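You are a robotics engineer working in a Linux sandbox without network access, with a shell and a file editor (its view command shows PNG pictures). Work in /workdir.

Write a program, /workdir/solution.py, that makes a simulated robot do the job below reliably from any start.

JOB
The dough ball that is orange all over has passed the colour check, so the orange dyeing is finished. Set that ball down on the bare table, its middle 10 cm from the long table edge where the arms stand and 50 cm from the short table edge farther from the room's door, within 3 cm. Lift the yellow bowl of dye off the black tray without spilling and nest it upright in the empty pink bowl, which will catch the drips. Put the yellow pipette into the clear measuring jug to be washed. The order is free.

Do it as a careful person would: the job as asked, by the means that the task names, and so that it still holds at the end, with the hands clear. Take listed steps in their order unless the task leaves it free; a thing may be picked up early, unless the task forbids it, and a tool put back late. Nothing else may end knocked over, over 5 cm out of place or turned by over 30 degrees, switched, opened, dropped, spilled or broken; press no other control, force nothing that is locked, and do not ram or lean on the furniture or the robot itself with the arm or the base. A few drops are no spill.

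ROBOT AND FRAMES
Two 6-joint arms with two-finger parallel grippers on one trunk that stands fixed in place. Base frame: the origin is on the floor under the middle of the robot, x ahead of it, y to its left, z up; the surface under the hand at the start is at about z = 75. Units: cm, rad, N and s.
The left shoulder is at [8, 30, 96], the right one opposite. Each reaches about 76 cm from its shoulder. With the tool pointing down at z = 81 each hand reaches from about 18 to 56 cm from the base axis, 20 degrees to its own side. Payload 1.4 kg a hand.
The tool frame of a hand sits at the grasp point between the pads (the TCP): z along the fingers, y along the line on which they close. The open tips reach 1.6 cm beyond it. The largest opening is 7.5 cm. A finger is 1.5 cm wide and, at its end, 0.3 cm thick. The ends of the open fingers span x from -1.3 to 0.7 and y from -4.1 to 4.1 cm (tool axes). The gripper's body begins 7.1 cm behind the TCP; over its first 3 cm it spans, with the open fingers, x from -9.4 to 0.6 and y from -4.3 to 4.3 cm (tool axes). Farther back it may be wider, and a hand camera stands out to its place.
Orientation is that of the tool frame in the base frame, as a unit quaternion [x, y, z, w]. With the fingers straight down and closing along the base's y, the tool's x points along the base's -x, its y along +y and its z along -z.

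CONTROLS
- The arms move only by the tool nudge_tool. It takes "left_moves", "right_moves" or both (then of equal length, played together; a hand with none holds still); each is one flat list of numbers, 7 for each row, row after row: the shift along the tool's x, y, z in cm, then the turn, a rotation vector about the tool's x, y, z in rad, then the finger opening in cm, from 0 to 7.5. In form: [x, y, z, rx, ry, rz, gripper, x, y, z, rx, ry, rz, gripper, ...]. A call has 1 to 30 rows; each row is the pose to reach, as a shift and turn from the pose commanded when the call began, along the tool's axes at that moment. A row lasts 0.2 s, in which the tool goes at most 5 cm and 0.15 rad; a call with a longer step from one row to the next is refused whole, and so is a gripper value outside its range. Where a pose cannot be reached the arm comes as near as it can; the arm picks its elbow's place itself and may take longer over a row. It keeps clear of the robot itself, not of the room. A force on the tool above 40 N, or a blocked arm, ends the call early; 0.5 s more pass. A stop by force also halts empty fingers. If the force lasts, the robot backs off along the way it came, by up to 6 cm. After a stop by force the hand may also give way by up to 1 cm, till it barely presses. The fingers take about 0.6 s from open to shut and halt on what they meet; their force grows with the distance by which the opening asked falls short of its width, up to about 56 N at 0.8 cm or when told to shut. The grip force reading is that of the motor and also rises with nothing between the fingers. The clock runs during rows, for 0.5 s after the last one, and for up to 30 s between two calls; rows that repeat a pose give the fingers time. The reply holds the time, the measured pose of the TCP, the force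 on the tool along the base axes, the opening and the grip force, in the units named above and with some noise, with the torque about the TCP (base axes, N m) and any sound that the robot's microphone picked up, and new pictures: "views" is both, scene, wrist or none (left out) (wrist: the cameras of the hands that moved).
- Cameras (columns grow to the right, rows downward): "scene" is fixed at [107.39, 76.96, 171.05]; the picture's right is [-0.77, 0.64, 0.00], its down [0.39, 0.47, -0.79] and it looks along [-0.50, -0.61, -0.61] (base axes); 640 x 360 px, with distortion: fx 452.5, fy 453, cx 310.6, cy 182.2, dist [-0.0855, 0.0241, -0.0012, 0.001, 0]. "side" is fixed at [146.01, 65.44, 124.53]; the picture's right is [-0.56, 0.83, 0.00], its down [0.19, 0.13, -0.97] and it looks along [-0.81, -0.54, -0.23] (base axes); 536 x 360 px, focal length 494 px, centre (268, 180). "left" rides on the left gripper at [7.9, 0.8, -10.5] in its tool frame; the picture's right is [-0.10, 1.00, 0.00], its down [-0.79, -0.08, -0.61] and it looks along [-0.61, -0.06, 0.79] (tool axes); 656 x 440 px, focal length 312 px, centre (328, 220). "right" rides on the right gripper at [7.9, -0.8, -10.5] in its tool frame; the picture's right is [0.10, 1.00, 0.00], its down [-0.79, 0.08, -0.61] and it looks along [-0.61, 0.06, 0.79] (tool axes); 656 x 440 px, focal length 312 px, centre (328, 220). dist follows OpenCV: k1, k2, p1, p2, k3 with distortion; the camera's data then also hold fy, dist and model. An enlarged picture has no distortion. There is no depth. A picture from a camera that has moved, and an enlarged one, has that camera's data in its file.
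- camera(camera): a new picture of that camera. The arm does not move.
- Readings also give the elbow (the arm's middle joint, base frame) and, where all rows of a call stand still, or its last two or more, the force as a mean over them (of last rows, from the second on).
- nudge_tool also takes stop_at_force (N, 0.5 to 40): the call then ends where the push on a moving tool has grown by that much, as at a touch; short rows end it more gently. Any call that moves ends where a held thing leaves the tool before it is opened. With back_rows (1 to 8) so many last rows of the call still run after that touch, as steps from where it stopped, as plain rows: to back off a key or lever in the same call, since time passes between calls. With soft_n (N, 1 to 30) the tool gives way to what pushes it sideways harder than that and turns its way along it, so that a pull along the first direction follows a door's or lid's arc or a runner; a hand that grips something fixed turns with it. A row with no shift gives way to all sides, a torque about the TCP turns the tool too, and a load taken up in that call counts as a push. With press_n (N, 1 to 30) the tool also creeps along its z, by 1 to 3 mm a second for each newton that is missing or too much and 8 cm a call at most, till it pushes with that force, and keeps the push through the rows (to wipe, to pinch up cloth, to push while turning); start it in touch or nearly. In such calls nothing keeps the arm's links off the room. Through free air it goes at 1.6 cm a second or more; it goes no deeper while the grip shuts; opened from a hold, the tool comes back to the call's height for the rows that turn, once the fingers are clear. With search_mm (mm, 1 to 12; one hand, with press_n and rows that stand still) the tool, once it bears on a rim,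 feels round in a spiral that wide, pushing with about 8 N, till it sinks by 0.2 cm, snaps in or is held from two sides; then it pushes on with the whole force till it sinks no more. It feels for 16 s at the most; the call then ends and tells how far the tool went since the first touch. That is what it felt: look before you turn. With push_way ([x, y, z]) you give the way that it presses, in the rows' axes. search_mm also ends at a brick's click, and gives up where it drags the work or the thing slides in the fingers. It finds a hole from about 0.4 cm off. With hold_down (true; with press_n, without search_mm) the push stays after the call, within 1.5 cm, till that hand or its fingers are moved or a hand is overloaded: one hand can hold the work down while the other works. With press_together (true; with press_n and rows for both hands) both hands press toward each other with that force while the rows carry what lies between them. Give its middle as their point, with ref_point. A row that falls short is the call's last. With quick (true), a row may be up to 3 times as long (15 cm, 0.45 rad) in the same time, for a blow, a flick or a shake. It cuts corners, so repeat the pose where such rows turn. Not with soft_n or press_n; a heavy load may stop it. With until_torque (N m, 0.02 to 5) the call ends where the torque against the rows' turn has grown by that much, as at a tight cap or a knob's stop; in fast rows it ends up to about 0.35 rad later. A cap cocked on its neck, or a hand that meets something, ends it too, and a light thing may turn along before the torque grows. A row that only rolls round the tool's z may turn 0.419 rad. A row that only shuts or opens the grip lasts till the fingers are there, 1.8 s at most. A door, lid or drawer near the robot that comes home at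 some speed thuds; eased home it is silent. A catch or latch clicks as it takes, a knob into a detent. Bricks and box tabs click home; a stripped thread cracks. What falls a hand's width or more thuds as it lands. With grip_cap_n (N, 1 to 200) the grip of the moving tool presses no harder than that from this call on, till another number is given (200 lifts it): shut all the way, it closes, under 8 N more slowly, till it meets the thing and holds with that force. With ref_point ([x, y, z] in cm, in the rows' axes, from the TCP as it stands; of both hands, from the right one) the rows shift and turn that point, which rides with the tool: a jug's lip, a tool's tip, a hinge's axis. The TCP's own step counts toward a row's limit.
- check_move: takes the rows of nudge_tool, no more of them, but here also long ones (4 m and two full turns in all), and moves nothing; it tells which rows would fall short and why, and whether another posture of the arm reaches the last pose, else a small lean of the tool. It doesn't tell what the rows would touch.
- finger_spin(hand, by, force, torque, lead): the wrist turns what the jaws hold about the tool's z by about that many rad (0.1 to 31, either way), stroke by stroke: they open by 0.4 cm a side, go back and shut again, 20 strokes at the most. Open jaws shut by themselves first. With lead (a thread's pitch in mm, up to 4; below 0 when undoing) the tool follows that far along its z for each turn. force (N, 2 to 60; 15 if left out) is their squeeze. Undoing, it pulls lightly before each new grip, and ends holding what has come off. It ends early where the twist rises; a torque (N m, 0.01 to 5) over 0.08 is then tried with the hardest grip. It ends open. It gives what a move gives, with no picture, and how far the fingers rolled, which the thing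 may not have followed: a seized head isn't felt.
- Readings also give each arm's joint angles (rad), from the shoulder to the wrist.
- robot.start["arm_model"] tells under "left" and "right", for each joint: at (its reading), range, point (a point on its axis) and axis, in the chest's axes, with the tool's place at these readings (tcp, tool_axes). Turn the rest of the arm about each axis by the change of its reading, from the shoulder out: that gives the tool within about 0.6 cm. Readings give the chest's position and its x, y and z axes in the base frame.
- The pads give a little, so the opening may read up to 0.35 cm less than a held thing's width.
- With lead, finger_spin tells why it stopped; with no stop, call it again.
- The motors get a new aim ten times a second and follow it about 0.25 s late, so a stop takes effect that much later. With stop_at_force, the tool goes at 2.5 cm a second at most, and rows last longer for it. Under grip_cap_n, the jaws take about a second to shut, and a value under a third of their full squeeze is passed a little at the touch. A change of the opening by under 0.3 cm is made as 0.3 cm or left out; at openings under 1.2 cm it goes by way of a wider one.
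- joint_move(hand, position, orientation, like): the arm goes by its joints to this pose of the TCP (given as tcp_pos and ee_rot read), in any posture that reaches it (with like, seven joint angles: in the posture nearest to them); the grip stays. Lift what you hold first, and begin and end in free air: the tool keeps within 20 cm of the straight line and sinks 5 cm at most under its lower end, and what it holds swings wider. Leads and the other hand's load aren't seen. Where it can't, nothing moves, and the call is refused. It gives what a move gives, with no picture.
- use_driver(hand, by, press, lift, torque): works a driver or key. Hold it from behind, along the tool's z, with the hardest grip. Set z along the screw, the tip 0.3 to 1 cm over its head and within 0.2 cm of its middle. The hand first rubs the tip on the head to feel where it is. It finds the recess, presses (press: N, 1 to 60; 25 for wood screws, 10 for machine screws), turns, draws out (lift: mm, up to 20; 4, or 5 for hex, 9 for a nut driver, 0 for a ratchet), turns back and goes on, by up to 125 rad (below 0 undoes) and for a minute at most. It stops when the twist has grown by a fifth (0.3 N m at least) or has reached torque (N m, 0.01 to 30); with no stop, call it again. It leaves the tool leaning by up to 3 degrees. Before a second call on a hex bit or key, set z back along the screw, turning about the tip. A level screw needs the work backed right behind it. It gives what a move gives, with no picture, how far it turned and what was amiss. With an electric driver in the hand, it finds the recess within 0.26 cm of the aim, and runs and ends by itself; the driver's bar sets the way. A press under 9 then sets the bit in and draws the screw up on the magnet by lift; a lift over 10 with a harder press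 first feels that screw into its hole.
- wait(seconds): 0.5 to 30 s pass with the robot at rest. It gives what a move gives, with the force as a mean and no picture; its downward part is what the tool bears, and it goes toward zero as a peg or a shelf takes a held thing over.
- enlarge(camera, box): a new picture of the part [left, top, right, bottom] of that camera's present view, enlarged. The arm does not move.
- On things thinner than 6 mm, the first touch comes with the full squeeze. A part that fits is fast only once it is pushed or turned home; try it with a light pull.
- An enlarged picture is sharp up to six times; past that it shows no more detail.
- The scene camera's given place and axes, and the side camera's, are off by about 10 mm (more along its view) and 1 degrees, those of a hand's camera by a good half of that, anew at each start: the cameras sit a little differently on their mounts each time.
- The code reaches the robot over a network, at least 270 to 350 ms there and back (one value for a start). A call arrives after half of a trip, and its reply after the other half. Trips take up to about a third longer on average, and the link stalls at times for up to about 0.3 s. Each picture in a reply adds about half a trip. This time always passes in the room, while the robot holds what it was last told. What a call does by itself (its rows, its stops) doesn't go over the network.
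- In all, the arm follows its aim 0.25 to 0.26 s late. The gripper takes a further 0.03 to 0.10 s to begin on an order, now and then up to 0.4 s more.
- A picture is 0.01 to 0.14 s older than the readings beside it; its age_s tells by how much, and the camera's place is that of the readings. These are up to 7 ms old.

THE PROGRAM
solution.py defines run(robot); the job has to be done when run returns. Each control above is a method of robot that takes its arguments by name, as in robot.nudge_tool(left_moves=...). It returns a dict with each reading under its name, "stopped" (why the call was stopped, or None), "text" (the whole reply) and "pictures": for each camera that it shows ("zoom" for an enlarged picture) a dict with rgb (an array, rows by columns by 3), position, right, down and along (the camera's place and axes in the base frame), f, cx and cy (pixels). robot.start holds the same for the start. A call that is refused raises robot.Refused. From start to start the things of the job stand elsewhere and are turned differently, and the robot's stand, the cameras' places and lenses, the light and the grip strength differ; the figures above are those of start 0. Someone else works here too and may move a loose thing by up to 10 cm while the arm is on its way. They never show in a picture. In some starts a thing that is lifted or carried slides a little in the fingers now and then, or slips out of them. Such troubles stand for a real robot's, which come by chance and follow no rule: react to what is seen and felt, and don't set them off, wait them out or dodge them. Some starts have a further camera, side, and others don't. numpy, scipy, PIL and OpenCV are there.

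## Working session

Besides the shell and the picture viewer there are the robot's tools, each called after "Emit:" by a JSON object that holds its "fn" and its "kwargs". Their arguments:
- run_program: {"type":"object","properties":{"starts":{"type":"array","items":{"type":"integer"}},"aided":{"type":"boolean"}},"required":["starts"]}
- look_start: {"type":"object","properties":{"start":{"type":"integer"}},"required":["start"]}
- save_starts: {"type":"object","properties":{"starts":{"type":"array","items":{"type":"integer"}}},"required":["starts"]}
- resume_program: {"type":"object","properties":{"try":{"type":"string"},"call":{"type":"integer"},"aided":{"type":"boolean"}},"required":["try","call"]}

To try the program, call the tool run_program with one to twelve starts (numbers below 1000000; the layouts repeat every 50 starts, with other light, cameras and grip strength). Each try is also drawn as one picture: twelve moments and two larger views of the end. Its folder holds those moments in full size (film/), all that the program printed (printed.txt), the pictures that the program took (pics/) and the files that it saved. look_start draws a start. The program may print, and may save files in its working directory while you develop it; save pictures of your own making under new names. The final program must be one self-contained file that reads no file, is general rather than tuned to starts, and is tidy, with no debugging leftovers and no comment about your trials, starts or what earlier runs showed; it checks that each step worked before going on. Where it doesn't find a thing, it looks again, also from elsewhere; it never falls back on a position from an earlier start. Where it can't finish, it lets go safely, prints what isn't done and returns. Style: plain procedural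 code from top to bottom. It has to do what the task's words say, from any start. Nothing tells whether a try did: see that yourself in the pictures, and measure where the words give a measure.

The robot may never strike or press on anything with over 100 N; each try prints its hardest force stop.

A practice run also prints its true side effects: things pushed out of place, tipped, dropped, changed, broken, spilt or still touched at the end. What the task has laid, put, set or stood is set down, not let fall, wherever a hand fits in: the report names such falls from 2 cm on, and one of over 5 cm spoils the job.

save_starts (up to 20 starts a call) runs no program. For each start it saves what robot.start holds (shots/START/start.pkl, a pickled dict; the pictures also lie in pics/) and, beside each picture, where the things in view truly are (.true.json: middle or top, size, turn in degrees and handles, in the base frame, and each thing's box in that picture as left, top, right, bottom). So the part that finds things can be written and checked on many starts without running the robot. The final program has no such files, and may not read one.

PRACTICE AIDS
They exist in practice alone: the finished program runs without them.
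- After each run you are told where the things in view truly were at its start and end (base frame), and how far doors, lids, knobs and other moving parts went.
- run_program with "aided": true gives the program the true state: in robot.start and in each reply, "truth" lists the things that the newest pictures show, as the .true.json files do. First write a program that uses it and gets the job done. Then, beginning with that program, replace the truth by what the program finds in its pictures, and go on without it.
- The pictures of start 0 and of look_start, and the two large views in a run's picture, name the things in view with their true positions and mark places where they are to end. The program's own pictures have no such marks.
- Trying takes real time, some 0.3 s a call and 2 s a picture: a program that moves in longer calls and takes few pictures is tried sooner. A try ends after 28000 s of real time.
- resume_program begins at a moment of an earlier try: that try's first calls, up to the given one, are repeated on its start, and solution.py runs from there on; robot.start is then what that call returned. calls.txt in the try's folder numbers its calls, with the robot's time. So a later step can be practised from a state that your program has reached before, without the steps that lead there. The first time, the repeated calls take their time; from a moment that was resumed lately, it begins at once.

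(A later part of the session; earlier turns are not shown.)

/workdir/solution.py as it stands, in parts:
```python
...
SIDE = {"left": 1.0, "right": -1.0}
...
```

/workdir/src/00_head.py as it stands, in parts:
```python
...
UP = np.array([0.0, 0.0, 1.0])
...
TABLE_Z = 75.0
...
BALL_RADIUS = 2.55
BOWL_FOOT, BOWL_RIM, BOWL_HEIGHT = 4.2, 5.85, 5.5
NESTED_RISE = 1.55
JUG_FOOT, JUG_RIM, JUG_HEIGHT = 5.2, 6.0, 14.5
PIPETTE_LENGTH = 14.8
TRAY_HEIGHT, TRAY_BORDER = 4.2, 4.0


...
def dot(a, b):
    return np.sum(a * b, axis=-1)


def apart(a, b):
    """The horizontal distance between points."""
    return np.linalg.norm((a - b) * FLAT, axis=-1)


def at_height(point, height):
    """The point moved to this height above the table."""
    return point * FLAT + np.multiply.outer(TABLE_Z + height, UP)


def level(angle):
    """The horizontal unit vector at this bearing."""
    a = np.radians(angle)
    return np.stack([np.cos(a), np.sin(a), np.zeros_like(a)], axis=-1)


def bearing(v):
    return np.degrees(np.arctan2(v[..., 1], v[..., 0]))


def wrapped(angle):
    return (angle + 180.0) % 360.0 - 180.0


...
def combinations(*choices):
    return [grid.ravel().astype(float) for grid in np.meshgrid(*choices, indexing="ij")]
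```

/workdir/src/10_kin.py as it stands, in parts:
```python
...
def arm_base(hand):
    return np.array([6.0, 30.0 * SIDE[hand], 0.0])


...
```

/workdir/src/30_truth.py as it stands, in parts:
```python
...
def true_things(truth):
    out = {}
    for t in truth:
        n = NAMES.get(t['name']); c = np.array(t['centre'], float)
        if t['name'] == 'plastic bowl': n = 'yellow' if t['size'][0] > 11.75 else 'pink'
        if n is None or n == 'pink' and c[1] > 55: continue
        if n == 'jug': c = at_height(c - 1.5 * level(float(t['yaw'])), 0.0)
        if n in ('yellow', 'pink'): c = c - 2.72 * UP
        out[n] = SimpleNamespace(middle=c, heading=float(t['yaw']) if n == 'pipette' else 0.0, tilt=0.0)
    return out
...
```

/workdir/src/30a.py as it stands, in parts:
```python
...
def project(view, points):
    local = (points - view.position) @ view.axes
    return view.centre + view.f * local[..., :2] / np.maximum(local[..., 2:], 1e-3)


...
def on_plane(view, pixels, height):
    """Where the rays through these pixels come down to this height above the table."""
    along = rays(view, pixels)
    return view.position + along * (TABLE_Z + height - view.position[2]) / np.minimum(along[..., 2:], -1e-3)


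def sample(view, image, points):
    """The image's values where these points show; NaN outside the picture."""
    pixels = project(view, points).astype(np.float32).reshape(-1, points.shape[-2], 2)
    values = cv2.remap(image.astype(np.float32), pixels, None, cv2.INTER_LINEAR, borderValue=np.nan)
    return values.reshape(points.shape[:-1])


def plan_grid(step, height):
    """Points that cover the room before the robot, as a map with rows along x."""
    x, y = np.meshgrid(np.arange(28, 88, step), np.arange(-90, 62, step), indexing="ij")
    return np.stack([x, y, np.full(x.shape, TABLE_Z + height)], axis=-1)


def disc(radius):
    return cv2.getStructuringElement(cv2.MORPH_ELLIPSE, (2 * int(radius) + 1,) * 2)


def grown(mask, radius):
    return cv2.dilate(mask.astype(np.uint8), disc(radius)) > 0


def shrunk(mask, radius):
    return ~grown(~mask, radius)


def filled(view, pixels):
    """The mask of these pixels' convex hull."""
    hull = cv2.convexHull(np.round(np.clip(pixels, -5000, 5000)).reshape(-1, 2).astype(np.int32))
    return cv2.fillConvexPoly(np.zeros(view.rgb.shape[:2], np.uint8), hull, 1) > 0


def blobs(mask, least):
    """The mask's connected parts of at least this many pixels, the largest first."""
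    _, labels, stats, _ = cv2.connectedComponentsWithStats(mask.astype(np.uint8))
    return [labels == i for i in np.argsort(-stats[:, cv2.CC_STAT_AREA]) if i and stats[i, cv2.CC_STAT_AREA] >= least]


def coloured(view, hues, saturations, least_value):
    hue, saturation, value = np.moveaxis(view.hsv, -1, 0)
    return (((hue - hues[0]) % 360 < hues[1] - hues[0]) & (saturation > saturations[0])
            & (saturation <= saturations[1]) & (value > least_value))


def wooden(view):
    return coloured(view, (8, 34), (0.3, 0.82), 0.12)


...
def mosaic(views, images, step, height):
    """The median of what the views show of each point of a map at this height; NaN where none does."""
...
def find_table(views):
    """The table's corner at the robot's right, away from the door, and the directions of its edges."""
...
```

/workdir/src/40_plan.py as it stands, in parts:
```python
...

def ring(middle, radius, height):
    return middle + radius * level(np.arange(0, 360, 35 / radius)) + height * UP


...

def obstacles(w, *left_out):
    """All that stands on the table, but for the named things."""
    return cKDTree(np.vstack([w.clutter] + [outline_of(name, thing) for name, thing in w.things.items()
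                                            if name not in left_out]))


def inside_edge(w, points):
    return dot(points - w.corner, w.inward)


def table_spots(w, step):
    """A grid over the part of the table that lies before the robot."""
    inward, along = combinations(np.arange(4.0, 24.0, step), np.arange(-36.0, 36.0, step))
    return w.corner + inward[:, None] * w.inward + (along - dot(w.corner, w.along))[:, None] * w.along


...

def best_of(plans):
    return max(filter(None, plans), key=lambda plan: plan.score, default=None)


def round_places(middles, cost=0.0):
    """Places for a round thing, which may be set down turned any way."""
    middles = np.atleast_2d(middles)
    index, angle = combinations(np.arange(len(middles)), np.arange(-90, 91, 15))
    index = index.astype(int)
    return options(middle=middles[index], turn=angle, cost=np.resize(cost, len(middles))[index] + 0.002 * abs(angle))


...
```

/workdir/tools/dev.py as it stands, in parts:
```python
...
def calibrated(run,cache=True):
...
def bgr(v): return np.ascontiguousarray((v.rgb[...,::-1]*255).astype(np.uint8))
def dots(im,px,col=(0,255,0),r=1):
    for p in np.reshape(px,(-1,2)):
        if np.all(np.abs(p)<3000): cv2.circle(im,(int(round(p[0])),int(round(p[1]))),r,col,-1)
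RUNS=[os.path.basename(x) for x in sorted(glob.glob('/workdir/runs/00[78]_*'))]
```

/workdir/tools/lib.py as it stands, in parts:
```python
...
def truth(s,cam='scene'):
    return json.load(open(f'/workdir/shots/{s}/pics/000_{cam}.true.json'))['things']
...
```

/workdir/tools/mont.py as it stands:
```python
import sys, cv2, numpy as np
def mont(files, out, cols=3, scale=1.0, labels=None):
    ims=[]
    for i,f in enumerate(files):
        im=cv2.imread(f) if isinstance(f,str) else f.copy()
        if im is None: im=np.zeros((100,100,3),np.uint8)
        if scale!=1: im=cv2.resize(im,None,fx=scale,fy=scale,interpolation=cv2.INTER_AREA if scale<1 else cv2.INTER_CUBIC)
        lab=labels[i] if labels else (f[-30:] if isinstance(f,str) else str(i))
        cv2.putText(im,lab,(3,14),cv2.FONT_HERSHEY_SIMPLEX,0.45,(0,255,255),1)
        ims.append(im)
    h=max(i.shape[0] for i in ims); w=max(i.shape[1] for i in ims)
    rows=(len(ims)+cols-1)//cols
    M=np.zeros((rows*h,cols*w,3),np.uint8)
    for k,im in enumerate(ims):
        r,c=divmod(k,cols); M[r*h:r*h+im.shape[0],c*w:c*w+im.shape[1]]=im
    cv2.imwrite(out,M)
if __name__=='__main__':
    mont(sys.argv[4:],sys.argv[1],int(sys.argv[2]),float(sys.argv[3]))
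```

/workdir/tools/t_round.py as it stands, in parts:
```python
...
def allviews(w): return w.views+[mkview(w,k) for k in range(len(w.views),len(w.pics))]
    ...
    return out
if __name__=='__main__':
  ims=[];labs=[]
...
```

View /tmp/m.png

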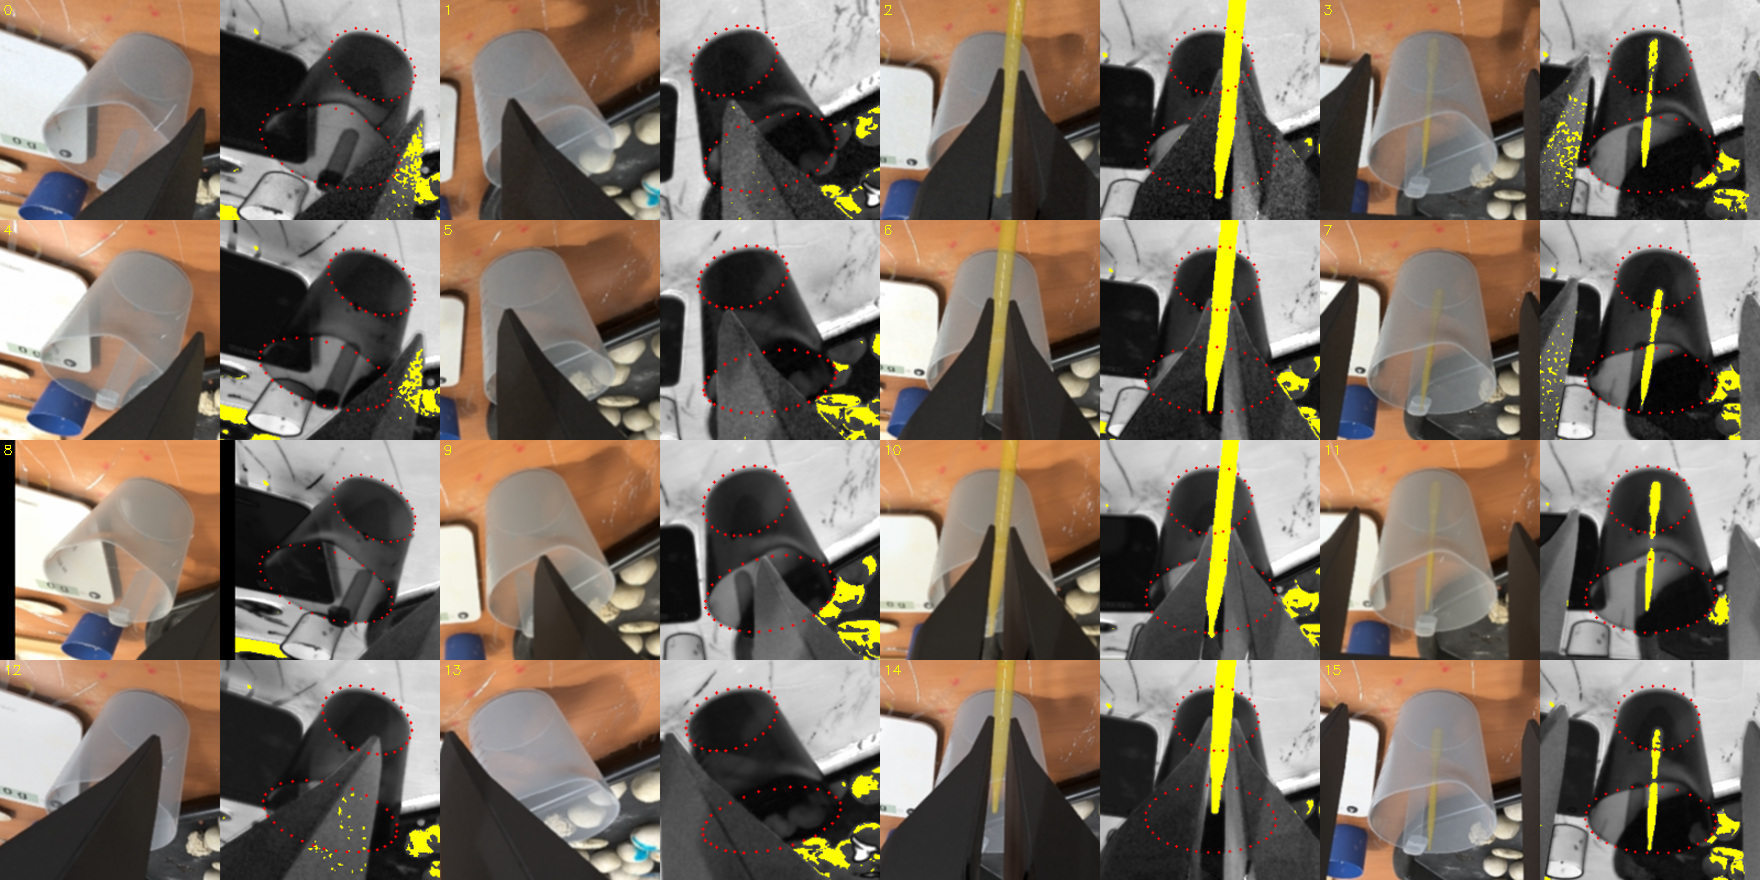

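```bash
cd /workdir && python3 - <<'EOF'
s=open('src/00_head.py').read()
s=s.replace("BOWL_FOOT, BOWL_RIM, BOWL_HEIGHT = 4.2, 5.85, 5.5","BOWL_FOOT, BOWL_RIM, BOWL_HEIGHT = 4.2, 5.85, 5.5").replace("JUG_FOOT, JUG_RIM, JUG_HEIGHT = 5.2, 6.0, 14.5","JUG_FOOT, JUG_RIM, JUG_HEIGHT = 5.0, 6.0, 14.5")
s=s.replace("TRAY_HEIGHT, TRAY_BORDER = 4.2, 4.0","TRAY_HEIGHT, TRAY_BORDER = 4.2, 4.0\nRESTING_HEIGHT = {\"yellow\": 0.2, \"pink\": 0.0, \"ball\": 2.55, \"pipette\": 0.5, \"jug\": 0.0}")
open('src/00_head.py','w').write(s)
s=open('src/40_plan.py').read()
a=s.index('def ring('); b=s.index('def obstacles')
shapes=s[a:b]; s=s[:a]+s[b:]
a=s.index('def inside_edge'); b=s.index('def table_spots'); s=s[:a]+s[b:]
open('src/40_plan.py','w').write(s)
EOF
cat > src/30b.py <<'EOF'


# ---------------------------------------------------------------- finding things

DIRECTIONS = level(np.arange(0, 360, 2.0))[:, :2]


def new_thing(middle, heading=0.0, **more):
    """A thing's place: the middle of the ball or the pipette, the foot's middle of a vessel."""
    return SimpleNamespace(middle=middle, heading=heading, **more)


def ring(middle, radius, height):
    return middle + radius * level(np.arange(0, 360, 35 / radius)) + height * UP


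def outline_of(name, thing):
    """Points on a thing's surface."""
    if name == "ball":
        return np.vstack([ring(thing.middle, BALL_RADIUS * np.cos(a), 0.95 * BALL_RADIUS * np.sin(a))
                          for a in np.linspace(-1.4, 1.4, 11)])
    if name == "pipette":
        return thing.middle + np.linspace(-0.5, 0.5, 25)[:, None] * PIPETTE_LENGTH * level(thing.heading)
    foot, rim, height = (JUG_FOOT, JUG_RIM, JUG_HEIGHT) if name == "jug" else (BOWL_FOOT, BOWL_RIM, BOWL_HEIGHT)
    wall = [ring(thing.middle, foot + s * (rim - foot), s * height) for s in np.linspace(0, 1, int(height) + 2)]
    spout = [ring(thing.middle, rim + 1.2, height - 0.3)] if name == "jug" else []
    return np.vstack(wall + spout)


def colour_mask(view, name):
    """Where the view shows the colours of the ball or of a bowl."""
    hue, saturation, value = np.moveaxis(view.hsv, -1, 0)
    if name == "ball":
        return (coloured(view, (20, 46), (0.55, 1.1), 0.0) & (saturation * value > 0.13)
                & ((hue - 22) / 10 + (saturation - 0.62) / 0.25 > 0.9))
    if name == "yellow":
        dye = coloured(view, (-5, 20), (0.85, 1.1), 0.25)
        return dye | coloured(view, (37, 65), (0.42, 1.1), 0.0) & (saturation * value > 0.13)
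    return coloured(view, (-50, 7), (0.14, 0.7), 0.25)


def border_of(blob, hidden):
    """The blob's outer edge, where neither the picture's frame nor something nearer cuts it off."""
    edge = np.vstack(cv2.findContours(blob.astype(np.uint8), cv2.RETR_EXTERNAL, cv2.CHAIN_APPROX_NONE)[0])[:, 0]
    edge = edge[shrunk(np.pad(~hidden[1:-1, 1:-1], 1), 3)[edge[:, 1], edge[:, 0]]]
    return edge[::len(edge) // 150 + 1].astype(float)


def fit_round(view, name, mask, hidden, guess, spread):
    """Fit the ball's or a bowl's silhouette to the mask near a guess; spread is (sideways, up, tilt)."""
    shape = outline_of(name, new_thing(np.zeros(3)))
    expected = filled(view, project(view, guess + shape))
    parts = [part for part in blobs(mask, 40) if np.sum(expected & part) > 0.3 * min(part.sum(), expected.sum())]
    border = border_of(np.any(parts, axis=0), hidden) if parts else []
    if len(border) < 25:
        return None
    scale = np.array([spread[0], spread[0], spread[1], np.radians(spread[2]), np.radians(spread[2]), 0.0,
                      0.05 if name == "ball" else 0.01])
    pixels_per_cm = view.f / np.linalg.norm(guess - view.position)

    def outline(x):
        return guess + (x * scale)[:3] + Rotation.from_rotvec((x * scale)[3:6]).apply(shape * (1 + (x * scale)[6]))

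    def beyond(x):
        return border @ DIRECTIONS.T - (project(view, outline(x)) @ DIRECTIONS.T).max(axis=0)

    def misses(x, slack):
        miss = beyond(x).max(axis=1) / (slack * pixels_per_cm)
        return np.concatenate([x, np.where(miss > 0, 8, -5) * np.sqrt(np.log1p(miss ** 2) / len(miss))])

    x = np.zeros(7)
    for slack in (0.6, 0.25, 0.12):
        x = least_squares(misses, x + 0.01, args=(slack,), max_nfev=15).x
    close = np.abs(beyond(x).max(axis=1)) < max(2.0, 0.2 * pixels_per_cm)
    silhouette = filled(view, project(view, outline(x)))
    cover = len(set(beyond(x)[close].argmax(axis=1) // 10)) / 18
    fill = np.sum(mask & silhouette) / (np.sum(silhouette & ~hidden) + 1)
    if name == "ball" and np.mean(mask[grown(silhouette, 0.8 * pixels_per_cm) & ~silhouette]) > 0.3:
        return None
    return new_thing(guess + (x * scale)[:3], axis=Rotation.from_rotvec((x * scale)[3:6]).apply(UP),
                     silhouette=silhouette, cover=cover, fill=fill, score=cover * fill)


def cleaned(mask, hidden):
    return shrunk(grown(grown(shrunk(mask, 1), 1), 2), 2) & ~hidden


def find_round(view, name, hidden, height):
    """The ball or bowl, at about this height, whose silhouette its colours fill best."""
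    mask, rise = cleaned(colour_mask(view, name), hidden), 0.0 if name == "ball" else BOWL_HEIGHT / 2
    guesses = [on_plane(view, np.mean(np.nonzero(blob), axis=1)[::-1], height + rise) - rise * UP
               for blob in blobs(mask, 150)[:4]]
    found = [fit_round(view, name, mask, hidden, guess, (8.0, 0.25, 0.5)) for guess in guesses
             if apart(guess, view.position) < 2.0 * (view.position[2] - TABLE_Z)]
    return best_of(thing for thing in found if thing and thing.cover > 0.4 and thing.fill > 0.55)


def best_of(candidates):
    return max(filter(None, candidates), key=lambda candidate: candidate.score, default=None)


def find_pipette(view, hidden, last=None):
    """The lying pipette: its outline is slid over each thin yellow streak, both ways round."""
    hue, saturation, value = np.moveaxis(view.hsv, -1, 0)
    yellow = np.clip((hue - 33) / 5, -1, 1)
    yellow[(hue > 66) | (saturation < 0.35) | (value < 0.15)] = -1
    yellow[hidden] = 0
    s, across = combinations(np.linspace(-0.49, 0.49, 50) * PIPETTE_LENGTH, np.arange(-1.2, 1.3, 0.15))
    radius = np.interp(s, [-7.4, -3.0, 3.0, 3.9, 7.0, 7.4], [0.12, 0.32, 0.36, 0.62, 0.62, 0.3])
    body, beside = abs(across) <= radius, abs(across) > 1.1
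    s, across, body = s[body | beside], across[body | beside], body[body | beside]

    def best_near(middle, heading, shifts, slides, turns):
        shift, slide, swing = combinations(shifts, slides, turns)
        ahead, aside = level(heading + swing), level(heading + swing + 90)
        middles = middle + shift[:, None] * ahead + slide[:, None] * aside
        points = middles[:, None] + s[:, None] * ahead[:, None] + across[:, None] * aside[:, None]
        seen = np.nan_to_num(sample(view, yellow, points + 0.025 * s[:, None] * UP))
        score = (seen[:, body].sum(axis=1) - 3 * seen[:, ~body].clip(0, 1).sum(axis=1)) / body.sum()
        if last:
            score -= 0.01 * apart(middles, last.middle).clip(0, 2) + 0.02 * (abs(wrapped(heading + swing - last.heading)) > 90)
        i = np.argmax(score)
        return new_thing(middles[i], wrapped(heading + swing[i]), score=score[i], shown=np.mean(seen[i, body] != 0))

    found = []
    for blob in blobs(grown(shrunk(yellow > 0, 1), 3), 200)[:6]:
        points = on_plane(view, np.argwhere(blob & (yellow > 0))[:, ::-1], RESTING_HEIGHT["pipette"])
        middle = points.mean(axis=0)
        if apart(middle, view.position) > 2.0 * (view.position[2] - TABLE_Z):
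            continue
        heading = bearing(np.linalg.svd(points - middle, full_matrices=False)[2][0])
        for way in (heading, heading + 180):
            fit = best_near(middle, way, np.arange(-7, 7.1, 0.5), [-0.2, 0, 0.2], [-3, 0, 3])
            found.append(best_near(fit.middle, fit.heading, np.arange(-1, 1.1, 0.2), np.arange(-0.3, 0.31, 0.06), np.arange(-3, 3.1, 0.6)))
    return best_of(fit for fit in found if fit.score > 0.25 and fit.score > 0.5 * fit.shown)


def jug_scores(view, middles):
    """How well the milky outline of a jug at each of these places stands out against the wood."""
    milky = coloured(view, (0, 361), (-1, 0.36), 0.25).astype(np.float32)
    wood = coloured(view, (8, 34), (0.46, 0.85), 0.12).astype(np.float32)
    flare, above = (JUG_RIM - JUG_FOOT) / JUG_HEIGHT, view.position[2] - TABLE_Z
    half = np.degrees(np.arccos(np.clip((JUG_FOOT + flare * above) / apart(middles, view.position), 0, 1)))
    round_foot = np.concatenate([-np.ones(12), np.linspace(-1, 1, 20), np.ones(12)])
    height = np.concatenate([np.linspace(10, 0.5, 12), np.zeros(20), np.linspace(0.5, 10, 12)])
    outward = level(bearing(view.position - middles)[:, None] + half[:, None] * round_foot)
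    wall = middles[:, None] + (JUG_FOOT + flare * height)[:, None] * outward + height[:, None] * UP

    def seen(image, margin):
        return np.nan_to_num(sample(view, cv2.GaussianBlur(image * ~view.hidden, (0, 0), 1.5), wall + margin * outward))

    score = seen(milky, -0.4) * seen(wood, 0.4) - 0.5 * seen(wood, -0.8) - seen(wood, -2.5)
    return score.mean(axis=1) * (half > 30)


def find_jug(views):
    middles = plan_grid(0.6, 0.0).reshape(-1, 3)[::1]
    middles = middles[np.min([apart(middles, view.position) for view in views], axis=0) < 50][:32000]
    for _ in range(2):
        scores = np.array([jug_scores(view, middles) for view in views])
        i = np.argmax(scores.sum(axis=0))
        jug = new_thing(middles[i], score=scores[:, i].max())
        middles = middles[i] + 0.1 * np.transpose(combinations(np.arange(-6, 7), np.arange(-6, 7), [0]))
    return jug if jug.score > 0.3 else None


def in_jug(view, jug):
    """Whether a long yellow streak shows inside the jug's silhouette."""
    inside = filled(view, project(view, np.vstack([ring(jug.middle, JUG_FOOT, 0), ring(jug.middle, JUG_RIM, JUG_HEIGHT)])))
    streaks = blobs(grown(inside & ~view.hidden & shrunk(coloured(view, (30, 70), (0.2, 1.1), 0.15), 1), 4), 100)
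    sides = [sorted(cv2.minAreaRect(np.argwhere(streak).astype(np.float32))[1]) for streak in streaks]
    cm = np.linalg.norm(view.position - jug.middle - JUG_HEIGHT / 2 * UP) / view.f
    return any(length * cm > 4.0 and length > 2.5 * width for width, length in sides)


def find(view, name, last=None):
    """A thing that stands or lies on the table or the tray, as this view shows it; or None."""
    if name == "jug":
        return find_jug([view])
    if name == "yellow":
        return find_round(view, name, view.hidden, RESTING_HEIGHT[name])
    bowl = find(view, "yellow")
    hidden = view.hidden | grown(bowl.silhouette, 3) if bowl else view.hidden
    if name == "pipette":
        return find_pipette(view, hidden, last)
    return find_round(view, name, hidden, RESTING_HEIGHT[name])


def inside_edge(w, points):
    return dot(points - w.table.corner, w.table.inward)


def find_clutter(w, views):
    """Points on everything else: the tray's rim, what no view sees past, and crumbs on the table."""
    step, dark, foreign, crumbs = 0.4, [], [], []
    for view in views:
        wood, value = wooden(view), view.hsv[..., 2]
        named = np.any([grown(filled(view, project(view, outline_of(name, thing))), 6)
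                        for name, thing in w.things.items()], axis=0)
        black = value < 0.5 * np.percentile(value[wood], 70) if wood.any() else ~wood
        speck = (value < 0.7 * cv2.morphologyEx(value, cv2.MORPH_CLOSE, disc(9))) | coloured(view, (60, 160), (0.3, 1.1), 0.1)
        dark.append(black & (view.hsv[..., 1] < 0.55))
        foreign.append(np.where(named | view.hidden, np.nan, grown(shrunk(~wood & ~black, 3), 4)))
        crumbs.append(np.where(named, np.nan, speck))

    grid, share = mosaic(views, dark, step, TRAY_HEIGHT - 1.0)
    on_table = (inside_edge(w, grid) > 1.5) & (dot(grid - w.table.corner, w.table.along) > 1.5)
    tray = np.zeros(on_table.shape, np.uint8)
    for blob in blobs(grown(shrunk(on_table & (share > 0.5), 1), 1), 500)[:1]:
        cv2.fillConvexPoly(tray, cv2.convexHull(cv2.findNonZero(blob.astype(np.uint8))), 1)
    top = np.interp(step * cv2.distanceTransform(tray, cv2.DIST_L2, 5), [0, step, 1.2, 2.2, TRAY_BORDER],
                    [0, TRAY_HEIGHT - 0.7, TRAY_HEIGHT, TRAY_HEIGHT, 0])

    solid = on_table
    for height in (1.8, 2.6, 3.4, 4.2, 6.0, 8.0, 10.5):
        layer = np.fmin.reduce([sample(view, mask, at_height(grid, height - TABLE_Z + grid[..., 2] * 0 + TABLE_Z - 0))
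                                for view, mask in zip(views, foreign)]) > 0.5
        solid = layer & on_table & ((tray == 0) | (height < 5)) & (solid if height > 4.5 else True)
        top = np.where(solid, np.maximum(top, height), top)

    fine, share = mosaic(views, crumbs, step / 2, 0.3)
    specks = fine[grown(shrunk(share > 0.5, 1), 1)]
    specks = at_height(specks[inside_edge(w, specks) > 1.5], 0.6)
    walls = [at_height(grid[(top > height) & ~shrunk(top > height, 1)], height) for height in np.arange(1.0, 11.0)]
    return np.vstack([at_height(grid[top > 0], top[top > 0]), specks, *walls])
EOF
sed -i 's/at_height(grid, height - TABLE_Z + grid\[..., 2\] \* 0 + TABLE_Z - 0)/at_height(grid, height)/' src/30b.py
cat > tools/t_find.py <<'EOF'
from dev import *
from t_round import allviews
import collections
E=collections.defaultdict(list)
for run in (sys.argv[1:] or RUNS):
    w=calibrated(run); t=time.time(); j=find_jug(w.views); print(run,'jug',j and ((j.middle-w.true.things['jug'].middle)[:2].round(1),round(j.score,2)),'%.1fs'%(time.time()-t))
    for v in allviews(w):
        ch=v.chain; names=['yellow','pink','ball','pipette'] if 'survey' in ch else ['pipette'] if 'pipette>close_in' in ch or 'do_pipette>look_at' in ch else ['jug'] if 'wash_pipette>look_at' in ch else ['ball'] if 'ball>close_in' in ch or 'ball>look_at' in ch else ['yellow'] if 'bowl>close_in' in ch else ['pink'] if 'bowl>look_at' in ch else []
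        for n in names:
            f=find(v,n); T=v.truth.get(n) or (w.true.things[n] if 'survey' in ch or n=='jug' else None)
            if f is None:
                if 'survey' not in ch: print('   MISS',v.name,n,ch[-30:])
                continue
            if T is None: print('   ??',v.name,n,f.middle,f.score); continue
            e=f.middle-T.middle; a=wrapped(f.heading-T.heading)
            E[n,'survey' if 'survey' in ch else 'job'].append([*e,a,f.score])
            if np.linalg.norm(e[:2])>1.0 or abs(a)>4: print('   off',v.name,n,ch.split('>')[-2],e.round(1),round(a),'s%.2f'%f.score,'d%.0f'%apart(f.middle,v.position))
            if n=='jug': print('      jug',v.name,e.round(1),round(f.score,2),in_jug(v,f))
for k in sorted(E): e=np.array(E[k]); print(k,len(e),'mean',np.median(e,0),'p80',np.percentile(abs(e),80,axis=0),'minscore %.2f'%e[:,4].min())
EOF
sed -i "s/^def best_of(plans):/def best_of_(plans):/" src/40_plan.py; python3 - <<'EOF'
s=open('/workdir/src/40_plan.py').read()
a=s.index('def best_of_'); b=s.index('def round_places'); s=s[:a]+s[b:]
s=s.replace('w.corner','w.table.corner').replace('w.inward','w.table.inward').replace('w.along','w.table.along')
open('/workdir/src/40_plan.py','w').write(s)
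EOF
cd tools; export OMP_NUM_THREADS=1; python3 t_find.py 007_start0 007_start6 008_start11 008_start18 008_start2 > /tmp/a.txt 2>&1 & python3 t_find.py 008_start25 008_start27 008_start30 008_start5 008_start9 > /tmp/b.txt 2>&1; wait; cat /tmp/a.txt /tmp/b.txt
```

```text
007_start0 jug (array([ 0.2, -0.1]), np.float32(0.87)) 2.0s
   off start0/005_l ball survey [-7.  58.6 -0.2] 0 s0.64 d56
      jug start0/071_r [0.3 0.1 0. ] 0.56 True
      jug start0/086_r [0.3 0.2 0. ] 0.84 True
   MISS start0/092_l ball do_ball>move_ball>close_in>see
   MISS start0/150_l pink do_bowl>look_at>see
007_start6 jug (array([ 0., -0.]), np.float32(0.63)) 1.9s
   off start6/005_l ball survey [-4.9 58.3 -0.3] 0 s0.85 d60
   off start6/021_r yellow survey [-0.9 -0.5  0.3] 0 s0.42 d53
      jug start6/072_r [0.3 0.1 0. ] 0.67 True
      jug start6/089_r [0.3 0.2 0. ] 0.82 True
   MISS start6/178_l pink do_bowl>look_at>see
008_start11 jug (array([ 0., -0.]), np.float32(0.92)) 1.9s
   off start11/005_l yellow survey [-1.   0.7  0.3] 0 s0.59 d47
   off start11/005_l ball survey [-8.8 56.9 -0.2] 0 s0.66 d47
   off start11/013_l pipette survey [16.7  7.1  0. ] -177 s0.30 d38
      jug start11/047_r [0.  0.2 0. ] 0.76 True
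      jug start11/058_r [ 0. -0.  0.] 0.82 True
   MISS start11/137_l pink do_bowl>look_at>see
008_start18 jug (array([ 0. , -0.1]), np.float32(0.84)) 2.0s
   off start18/005_l ball survey [-4.6 58.9 -0.3] 0 s0.84 d61
   off start18/022_r yellow survey [-0.9 -0.6  0.3] 0 s0.42 d53
      jug start18/077_r [ 0. -0.  0.] 0.75 True
      jug start18/090_r [0.1 0.1 0. ] 0.83 True
   MISS start18/096_l ball do_ball>move_ball>close_in>see
   MISS start18/170_l pink do_bowl>look_at>see
008_start2 jug (array([ 0.1, -0. ]), np.float32(0.93)) 1.8s
      jug start2/075_r [ 0.1 -0.   0. ] 0.85 True
      jug start2/087_r [0.1 0.1 0. ] 0.92 True
   MISS start2/143_l pink do_bowl>look_at>see
('ball', 'job') 22 mean [-0.11 -0.1   0.16  0.    0.75] p80 [0.27 0.39 0.18 0.   0.89] minscore 0.34
('ball', 'survey') 30 mean [-0.08 -0.16 -0.14  0.    0.76] p80 [0.33 0.38 0.16 0.   0.83] minscore 0.54
('jug', 'job') 10 mean [0.1  0.1  0.   0.   0.82] p80 [0.3  0.2  0.   0.   0.84] minscore 0.56
('pink', 'job') 5 mean [ 0.08 -0.27 -0.23  0.    0.98] p80 [0.17 0.34 0.24 0.   0.98] minscore 0.98
('pink', 'survey') 20 mean [ 0.1  -0.12 -0.22  0.    0.82] p80 [0.2  0.25 0.27 0.   0.96] minscore 0.50
('pipette', 'job') 22 mean [ 0.01 -0.08  0.   -0.17  0.94] p80 [0.31 0.5  0.   0.43 0.98] minscore 0.75
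('pipette', 'survey') 30 mean [-0.06 -0.13  0.   -0.13  0.91] p80 [0.24 0.23 0.   0.65 0.95] minscore 0.30
('yellow', 'job') 10 mean [-0.03 -0.25  0.05  0.    0.71] p80 [0.22 0.34 0.28 0.   0.77] minscore 0.40
('yellow', 'survey') 32 mean [-0.42 -0.14  0.07  0.    0.47] p80 [0.79 0.5  0.27 0.   0.69] minscore 0.29
008_start25 jug (array([-0.1,  0.1]), np.float32(0.74)) 2.0s
   off start25/005_l ball survey [-5.1 60.  -0.3] 0 s0.73 d64
   off start25/019_r yellow survey [-1.1 -0.6  0.3] 0 s0.43 d63
   off start25/022_r yellow survey [-1.1 -0.5  0.3] 0 s0.38 d55
      jug start25/075_r [0.1 0.2 0. ] 0.78 True
      jug start25/088_r [0.2 0.2 0. ] 0.84 True
   MISS start25/094_l ball do_ball>move_ball>close_in>see
   MISS start25/122_l yellow do_bowl>move_bowl>close_in>see
   MISS start25/149_l pink do_bowl>look_at>see
008_start27 jug (array([ 0. , -0.1]), np.float32(0.9)) 1.8s
   off start27/005_l ball survey [-8.1 56.7 -0.2] 0 s0.78 d46
   off start27/027_r pipette survey [22.3 19.4  0. ] 119 s0.62 d48
      jug start27/080_r [ 0.  -0.1  0. ] 0.72 True
      jug start27/093_r [ 0.1 -0.2  0. ] 0.78 True
   MISS start27/172_l pink do_bowl>look_at>see
008_start30 jug (array([ 0.1, -0. ]), np.float32(0.77)) 1.9s
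   off start30/005_l ball survey [-4.7 61.3 -0.3] 0 s0.79 d66
   off start30/008_l pipette survey [23.4 -4.6  0. ] 99 s0.81 d47
   off start30/027_r pipette survey [30.4  2.8  0. ] -15 s0.78 d64
      jug start30/081_r [0.  0.1 0. ] 0.62 True
      jug start30/094_r [0.1 0.2 0. ] 0.87 True
   MISS start30/100_l ball do_ball>move_ball>close_in>see
   MISS start30/157_l pink do_bowl>look_at>see
008_start5 jug (array([0. , 0.1]), np.float32(0.88)) 1.8s
   off start5/022_r yellow survey [-1.  -0.6  0.1] 0 s0.40 d46
      jug start5/078_r [0.  0.1 0. ] 0.73 True
      jug start5/091_r [0.  0.2 0. ] 0.81 True
   MISS start5/142_l yellow do_bowl>move_bowl>close_in>see
   MISS start5/169_l pink do_bowl>look_at>see
008_start9 jug (array([ 0.2, -0. ]), np.float32(0.83)) 2.0s
   off start9/005_l ball survey [-6.6 59.1 -0.3] 0 s0.58 d57
   off start9/022_r pink survey [ 0.3  1.  -0.3] 0 s0.59 d58
      jug start9/047_r [0.1 0.1 0. ] 0.74 True
      jug start9/058_r [0.  0.2 0. ] 0.8 True
   MISS start9/066_l ball do_ball>move_ball>close_in>see
   MISS start9/144_l pink do_bowl>look_at>see
('ball', 'job') 21 mean [-0.15 -0.05  0.16  0.    0.82] p80 [0.42 0.39 0.17 0.   0.88] minscore 0.46
('ball', 'survey') 28 mean [-0.03 -0.13 -0.14  0.    0.76] p80 [0.52 0.29 0.15 0.   0.81] minscore 0.43
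('jug', 'job') 10 mean [0.05 0.15 0.   0.   0.78] p80 [0.1  0.2  0.   0.   0.81] minscore 0.62
('pink', 'job') 5 mean [-0.   -0.19 -0.24  0.    0.98] p80 [0.07 0.31 0.25 0.   0.98] minscore 0.98
('pink', 'survey') 17 mean [ 0.11 -0.   -0.21  0.    0.77] p80 [0.26 0.27 0.27 0.   0.98] minscore 0.44
('pipette', 'job') 22 mean [-0.12 -0.02  0.    0.14  0.93] p80 [0.21 0.37 0.   0.56 0.97] minscore 0.74
('pipette', 'survey') 30 mean [-0.04 -0.03  0.    0.13  0.89] p80 [0.34 0.27 0.   0.77 0.94] minscore 0.39
('yellow', 'job') 8 mean [ 0.15 -0.16  0.21  0.    0.53] p80 [0.29 0.32 0.36 0.   0.78] minscore 0.36
('yellow', 'survey') 28 mean [-0.53 -0.17  0.12  0.    0.46] p80 [0.67 0.48 0.27 0.   0.67] minscore 0.36
```

```bash
cd /workdir/tools && python3 - <<'EOF'
from dev import *
from t_round import allviews
ims=[]
for run,names in (('008_start25',['122_l','094_l']),('008_start5',['142_l']),('008_start30',['100_l','008_l']),('008_start9',['066_l']),('007_start6',['005_l']),('008_start18',['096_l']),('008_start11',['013_l'])):
    w=calibrated(run)
    for v in allviews(w):
        if v.name[-5:] in names:
            im=bgr(v)
            for n,col in (('ball',(0,255,0)),('yellow',(255,0,0))):
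                cv2.drawContours(im,cv2.findContours(cleaned(colour_mask(v,n),v.hidden).astype(np.uint8),0,1)[0],-1,col,1)
            ims.append(im)
mont(ims,'/tmp/m.png',3,0.8)
EOF
```

```text
(no output)
```

View /tmp/m.png

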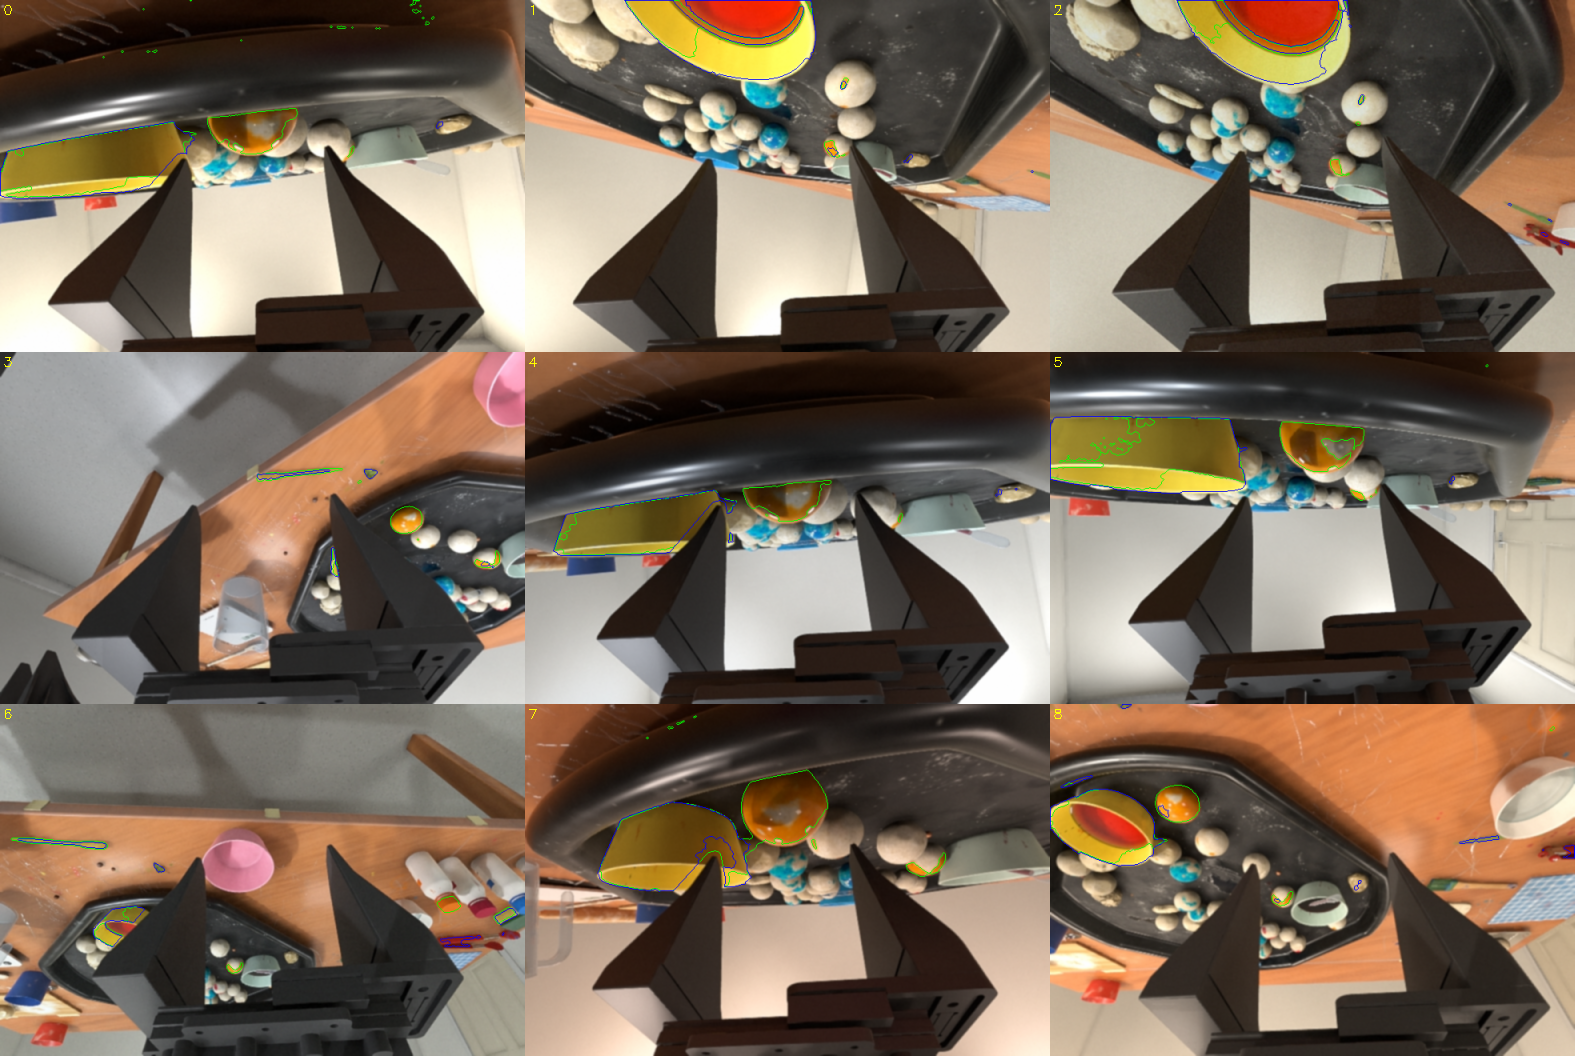

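```bash
cd /workdir && grep -h -o "\[.*out of reach.*" runs/00[5678]*/log.txt | cut -c1-420 | head -4; grep -h "out of reach" runs/00[78]*/log.txt | wc -l; grep -h -o " D5[01]\.[0-9]" runs/00[78]*/log.txt | sort | uniq -c | tail -6
python3 - <<'EOF'
s=open('src/30b.py').read()
a=s.index('def find(view'); b=s.index('def inside_edge')
s=s[:a]+'''def track(view, name, hidden, guess, spread):
    """The ball or bowl close to where it is expected, even if much of it is hidden; or None."""
    thing = fit_round(view, name, cleaned(colour_mask(view, name), hidden), hidden, guess, spread)
    return thing if thing and thing.cover > 0.2 and thing.fill > 0.25 else None


def find(w, view, name):
    """A thing that stands or lies on the table or the tray, as this view shows it; or None."""
    hidden, last = view.hidden, w.things.get(name)
    if name == "jug":
        return find_jug([view])
    if name != "yellow" and "yellow" in w.things:
        hidden = hidden | grown(filled(view, project(view, outline_of("yellow", w.things["yellow"]))), 6)
    if name == "pipette":
        thing = find_pipette(view, hidden, last)
    else:
        thing = best_of([find_round(view, name, hidden, RESTING_HEIGHT[name]),
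                         last and track(view, name, hidden, last.middle, (0.5, 0.2, 0.5))])
    return thing if thing and min(apart(thing.middle, arm_base(hand)) for hand in SIDE) < 80 and abs(thing.middle[1]) < 62 else None


'''+s[b:]
open('src/30b.py','w').write(s)
EOF
cat > tools/t_find.py <<'EOF'
from dev import *
from t_round import allviews
import collections
E=collections.defaultdict(list)
def surveyed(run):
    w=calibrated(run); w.table=find_table(w.views); w.things['jug']=find_jug(w.views)
    for n in ('yellow','pink','ball','pipette'):
        F=[find(w,v,n) for v in w.views]; w.things[n]=best_of(F)
    return w
if __name__=='__main__':
  ims=[]
  for run in (sys.argv[2:] or RUNS):
    w=surveyed(run); t=time.time(); C=find_clutter(w,w.views)
    print(run,re.sub(' +',' ',' '.join('%s%s%.2f'%(n[:3],(f.middle-w.true.things[n].middle).round(1),f.score) for n,f in w.things.items())),len(C),'%.1fs'%(time.time()-t))
    im=np.zeros((300,750,3),np.uint8); P=lambda p:np.c_[(p[:,1]+85)*5,(p[:,0]-28)*5]
    for p,z in zip(P(C[np.argsort(C[:,2])]),np.sort(C[:,2])-75): cv2.circle(im,tuple(p.astype(int)),1,(0,0,255) if z<0.7 else (255,100,0) if z>5 else (int(50*z),)*3,-1)
    dots(im,P(w.true.clutter[w.true.clutter[:,2]>77.5][::3]),(0,255,0),0); dots(im,P(w.true.clutter[-4:]),(0,255,0),1)
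    for n,f in w.things.items(): dots(im,P(outline_of(n,f)[-80:]),(0,255,255),0)
    ims.append(im)
    for v in allviews(w)[9:]:
        ch=v.chain; n='ball' if 'ball>close_in' in ch else 'yellow' if 'bowl>close_in' in ch else None
        if n and n in v.truth:
            T=v.truth[n]; w.things[n]=new_thing(T.middle+[.3,-.3,0]); f=find(w,v,n)
            if f is None: print('   MISS',v.name,n)
            else: E[n].append([*(f.middle-T.middle),f.cover,f.fill])
        if ch.endswith('move_bowl>see'):
            T=v.truth['yellow']; f=track(v,'yellow',v.hidden,T.middle+[.5,-.5,.6],(1,1,5)); tl=[t for t in v.all if t['name']=='plastic bowl' and t['size'][0]>11.75][0]
            if f is None: print('   MISS held',v.name); continue
            E['held'].append([*(f.middle+2.72*f.axis-tl['centre']),f.cover,f.fill,np.degrees(np.arccos(f.axis[2]))-tl['tilt'],*(f.middle+2.72*f.axis-tl['centre'])@v.frame]); w.things['yellow']=f
            if 'pink' in v.truth and 3<f.middle[2]-75 and apart(f.middle,v.truth['pink'].middle)<3:
                w.things['pink']=new_thing(v.truth['pink'].middle+[.3,.3,0]); p=find(w,v,'pink')
                if p is None: print('   MISS pink',v.name,f.middle[2]-75)
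                else: E['pink%d'%(f.middle[2]>81)].append([*(p.middle-v.truth['pink'].middle),p.cover,p.fill,*((p.middle-v.truth['pink'].middle)-(f.middle+2.72*f.axis-tl['centre']))[:2]])
  for k in sorted(E): e=np.array(E[k]); print(k,len(e),'med',np.median(e,0),'max',abs(e).max(0),'min',e[:,3:5].min(0))
  mont(ims,sys.argv[1],1)
EOF
cd tools; export OMP_NUM_THREADS=1; python3 t_find.py /tmp/m1.png 007_start0 007_start6 008_start11 008_start18 008_start2 > /tmp/a.txt 2>&1 & python3 t_find.py /tmp/m2.png 008_start25 008_start27 008_start30 008_start5 008_start9 > /tmp/b.txt 2>&1; wait; cat /tmp/a.txt /tmp/b.txt; python3 mont.py /tmp/m.png 2 1 /tmp/m1.png /tmp/m2.png
```

```text
[41.67 32.84 82.24] lag [1.15 0.42 1.43] [ 1.2 -3.1  0.1] D 26.1 F [0.2, 0.1, 2.2] gap 1.54 0.1  ["left hand out of reach, approached as far as the arm can: row 1 (row 1: the arm can't take that pose from this posture; short by 0.0 cm and 0.052 rad)"] ['left']
0
      1  D51.1
      5  D51.2
      1  D51.3
      1  D51.4
      8  D51.5
      3  D51.6
007_start0 jug[ 0.2 -0.1 0. ]0.87 yel[-0.3 -0. -0. ]0.90 pin[ 0.1 -0. -0.2]0.91 bal[ 0. -0.3 -0.1]0.86 pip[ 0.3 -0.2 0. ]0.96 29702 0.5s
   MISS pink start0/140_l 3.8000867525626347
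007_start6 jug[ 0. -0. 0.]0.63 yel[-0.4 -0.1 0.1]0.76 pin[ 0.1 -0.1 -0.3]0.99 bal[-0.2 -0.2 -0.1]0.73 pip[-0.1 -0.1 0. ]0.96 24197 0.5s
008_start11 jug[ 0. -0. 0.]0.92 yel[-0.7 0.2 0.2]0.82 pin[-0. -0.2 -0.2]0.99 bal[-0.3 -0.1 -0.1]0.76 pip[-0.2 0.1 0. ]0.97 34255 0.5s
008_start18 jug[ 0. -0.1 0. ]0.84 yel[-0.5 -0.2 0.2]0.87 pin[ 0.2 -0.1 -0.1]0.97 bal[-0.2 -0.4 -0.1]0.77 pip[ 0.1 -0.2 0. ]0.95 22811 0.5s
   MISS pink start18/162_l 4.8270154263938
008_start2 jug[ 0.1 -0. 0. ]0.93 yel[-0.4 0.1 0.1]0.83 pin[ 0.1 -0.1 -0.2]0.98 bal[-0.1 -0.1 -0.1]0.87 pip[-0.1 0.1 0. ]0.96 31768 0.5s
ball 16 med [-0.01 -0.26  0.02  0.75  0.84] max [0.38 0.66 0.24 0.94 0.89] min [0.56 0.53]
held 25 med [ 0.15 -0.2  -0.13  0.72  0.92  0.84  0.06 -0.05  0.2 ] max [1.26 0.82 0.87 0.78 0.97 5.59 0.46 1.22 1.1 ] min [0.28 0.62]
pink0 2 med [ 0.05 -0.03 -0.04  0.28  0.52 -0.07  0.09] max [0.17 0.03 0.08 0.33 0.61 0.1  0.09] min [0.22 0.43]
pink1 9 med [ 0.11 -0.11 -0.2   0.44  0.99  0.03 -0.02] max [0.47 0.29 0.34 0.56 0.99 0.81 0.15] min [0.28 0.97]
yellow 10 med [-0.01 -0.24  0.04  0.78  0.9 ] max [0.24 0.46 0.34 1.   0.92] min [0.5  0.81]
008_start25 jug[-0.1 0.1 0. ]0.74 yel[-0.9 0.2 0. ]0.70 pin[-0. -0.2 -0.2]0.98 bal[-0.6 -0.3 -0.1]0.86 pip[-0.3 -0. 0. ]0.97 23282 0.5s
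   MISS held start25/144_l
008_start27 jug[ 0. -0.1 0. ]0.90 yel[-0.3 0.1 0. ]0.74 pin[ 0.3 -0.2 -0.2]0.93 bal[-0.1 -0.2 -0.1]0.81 pip[-0.1 -0. 0. ]0.96 31807 0.5s
008_start30 jug[ 0.1 -0. 0. ]0.77 yel[-0.1 -0.2 -0. ]0.54 pin[ 0. -0. -0.1]0.99 bal[ 0. -0.1 -0.1]0.76 pip[ 0.2 -0.1 0. ]0.93 23783 0.5s
008_start5 jug[0. 0.1 0. ]0.88 yel[-0.4 0.1 -0. ]0.81 pin[ 0. -0. -0.1]0.98 bal[-0.3 -0.2 -0.1]0.79 pip[-0.1 -0.1 0. ]0.96 30691 0.5s
   MISS pink start5/161_l 3.479519687060943
008_start9 jug[ 0.2 -0. 0. ]0.83 yel[-0.3 0.2 0.2]0.91 pin[ 0.2 0.1 -0.2]0.98 bal[ 0.1 -0.1 -0.1]0.86 pip[0.2 0.1 0. ]0.97 28550 0.5s
ball 16 med [ 0.05 -0.15  0.02  0.78  0.83] max [0.74 0.5  0.2  1.   0.94] min [0.44 0.32]
held 24 med [ 0.19 -0.12 -0.    0.5   0.92  0.63  0.13  0.03  0.05] max [1.74 1.05 0.63 0.78 0.97 6.98 0.52 1.68 1.21] min [0.22 0.65]
pink0 4 med [ 0.29  0.21 -0.03  0.28  0.65  0.32  0.09] max [0.34 0.42 0.24 0.44 0.88 0.65 0.2 ] min [0.22 0.26]
pink1 10 med [ 0.27 -0.03 -0.16  0.42  0.99  0.33  0.08] max [0.36 0.5  0.34 0.67 0.99 0.64 0.15] min [0.33 0.98]
yellow 10 med [ 0.17 -0.17  0.12  0.58  0.85] max [0.6  0.74 0.43 1.   0.93] min [0.39 0.77]
```

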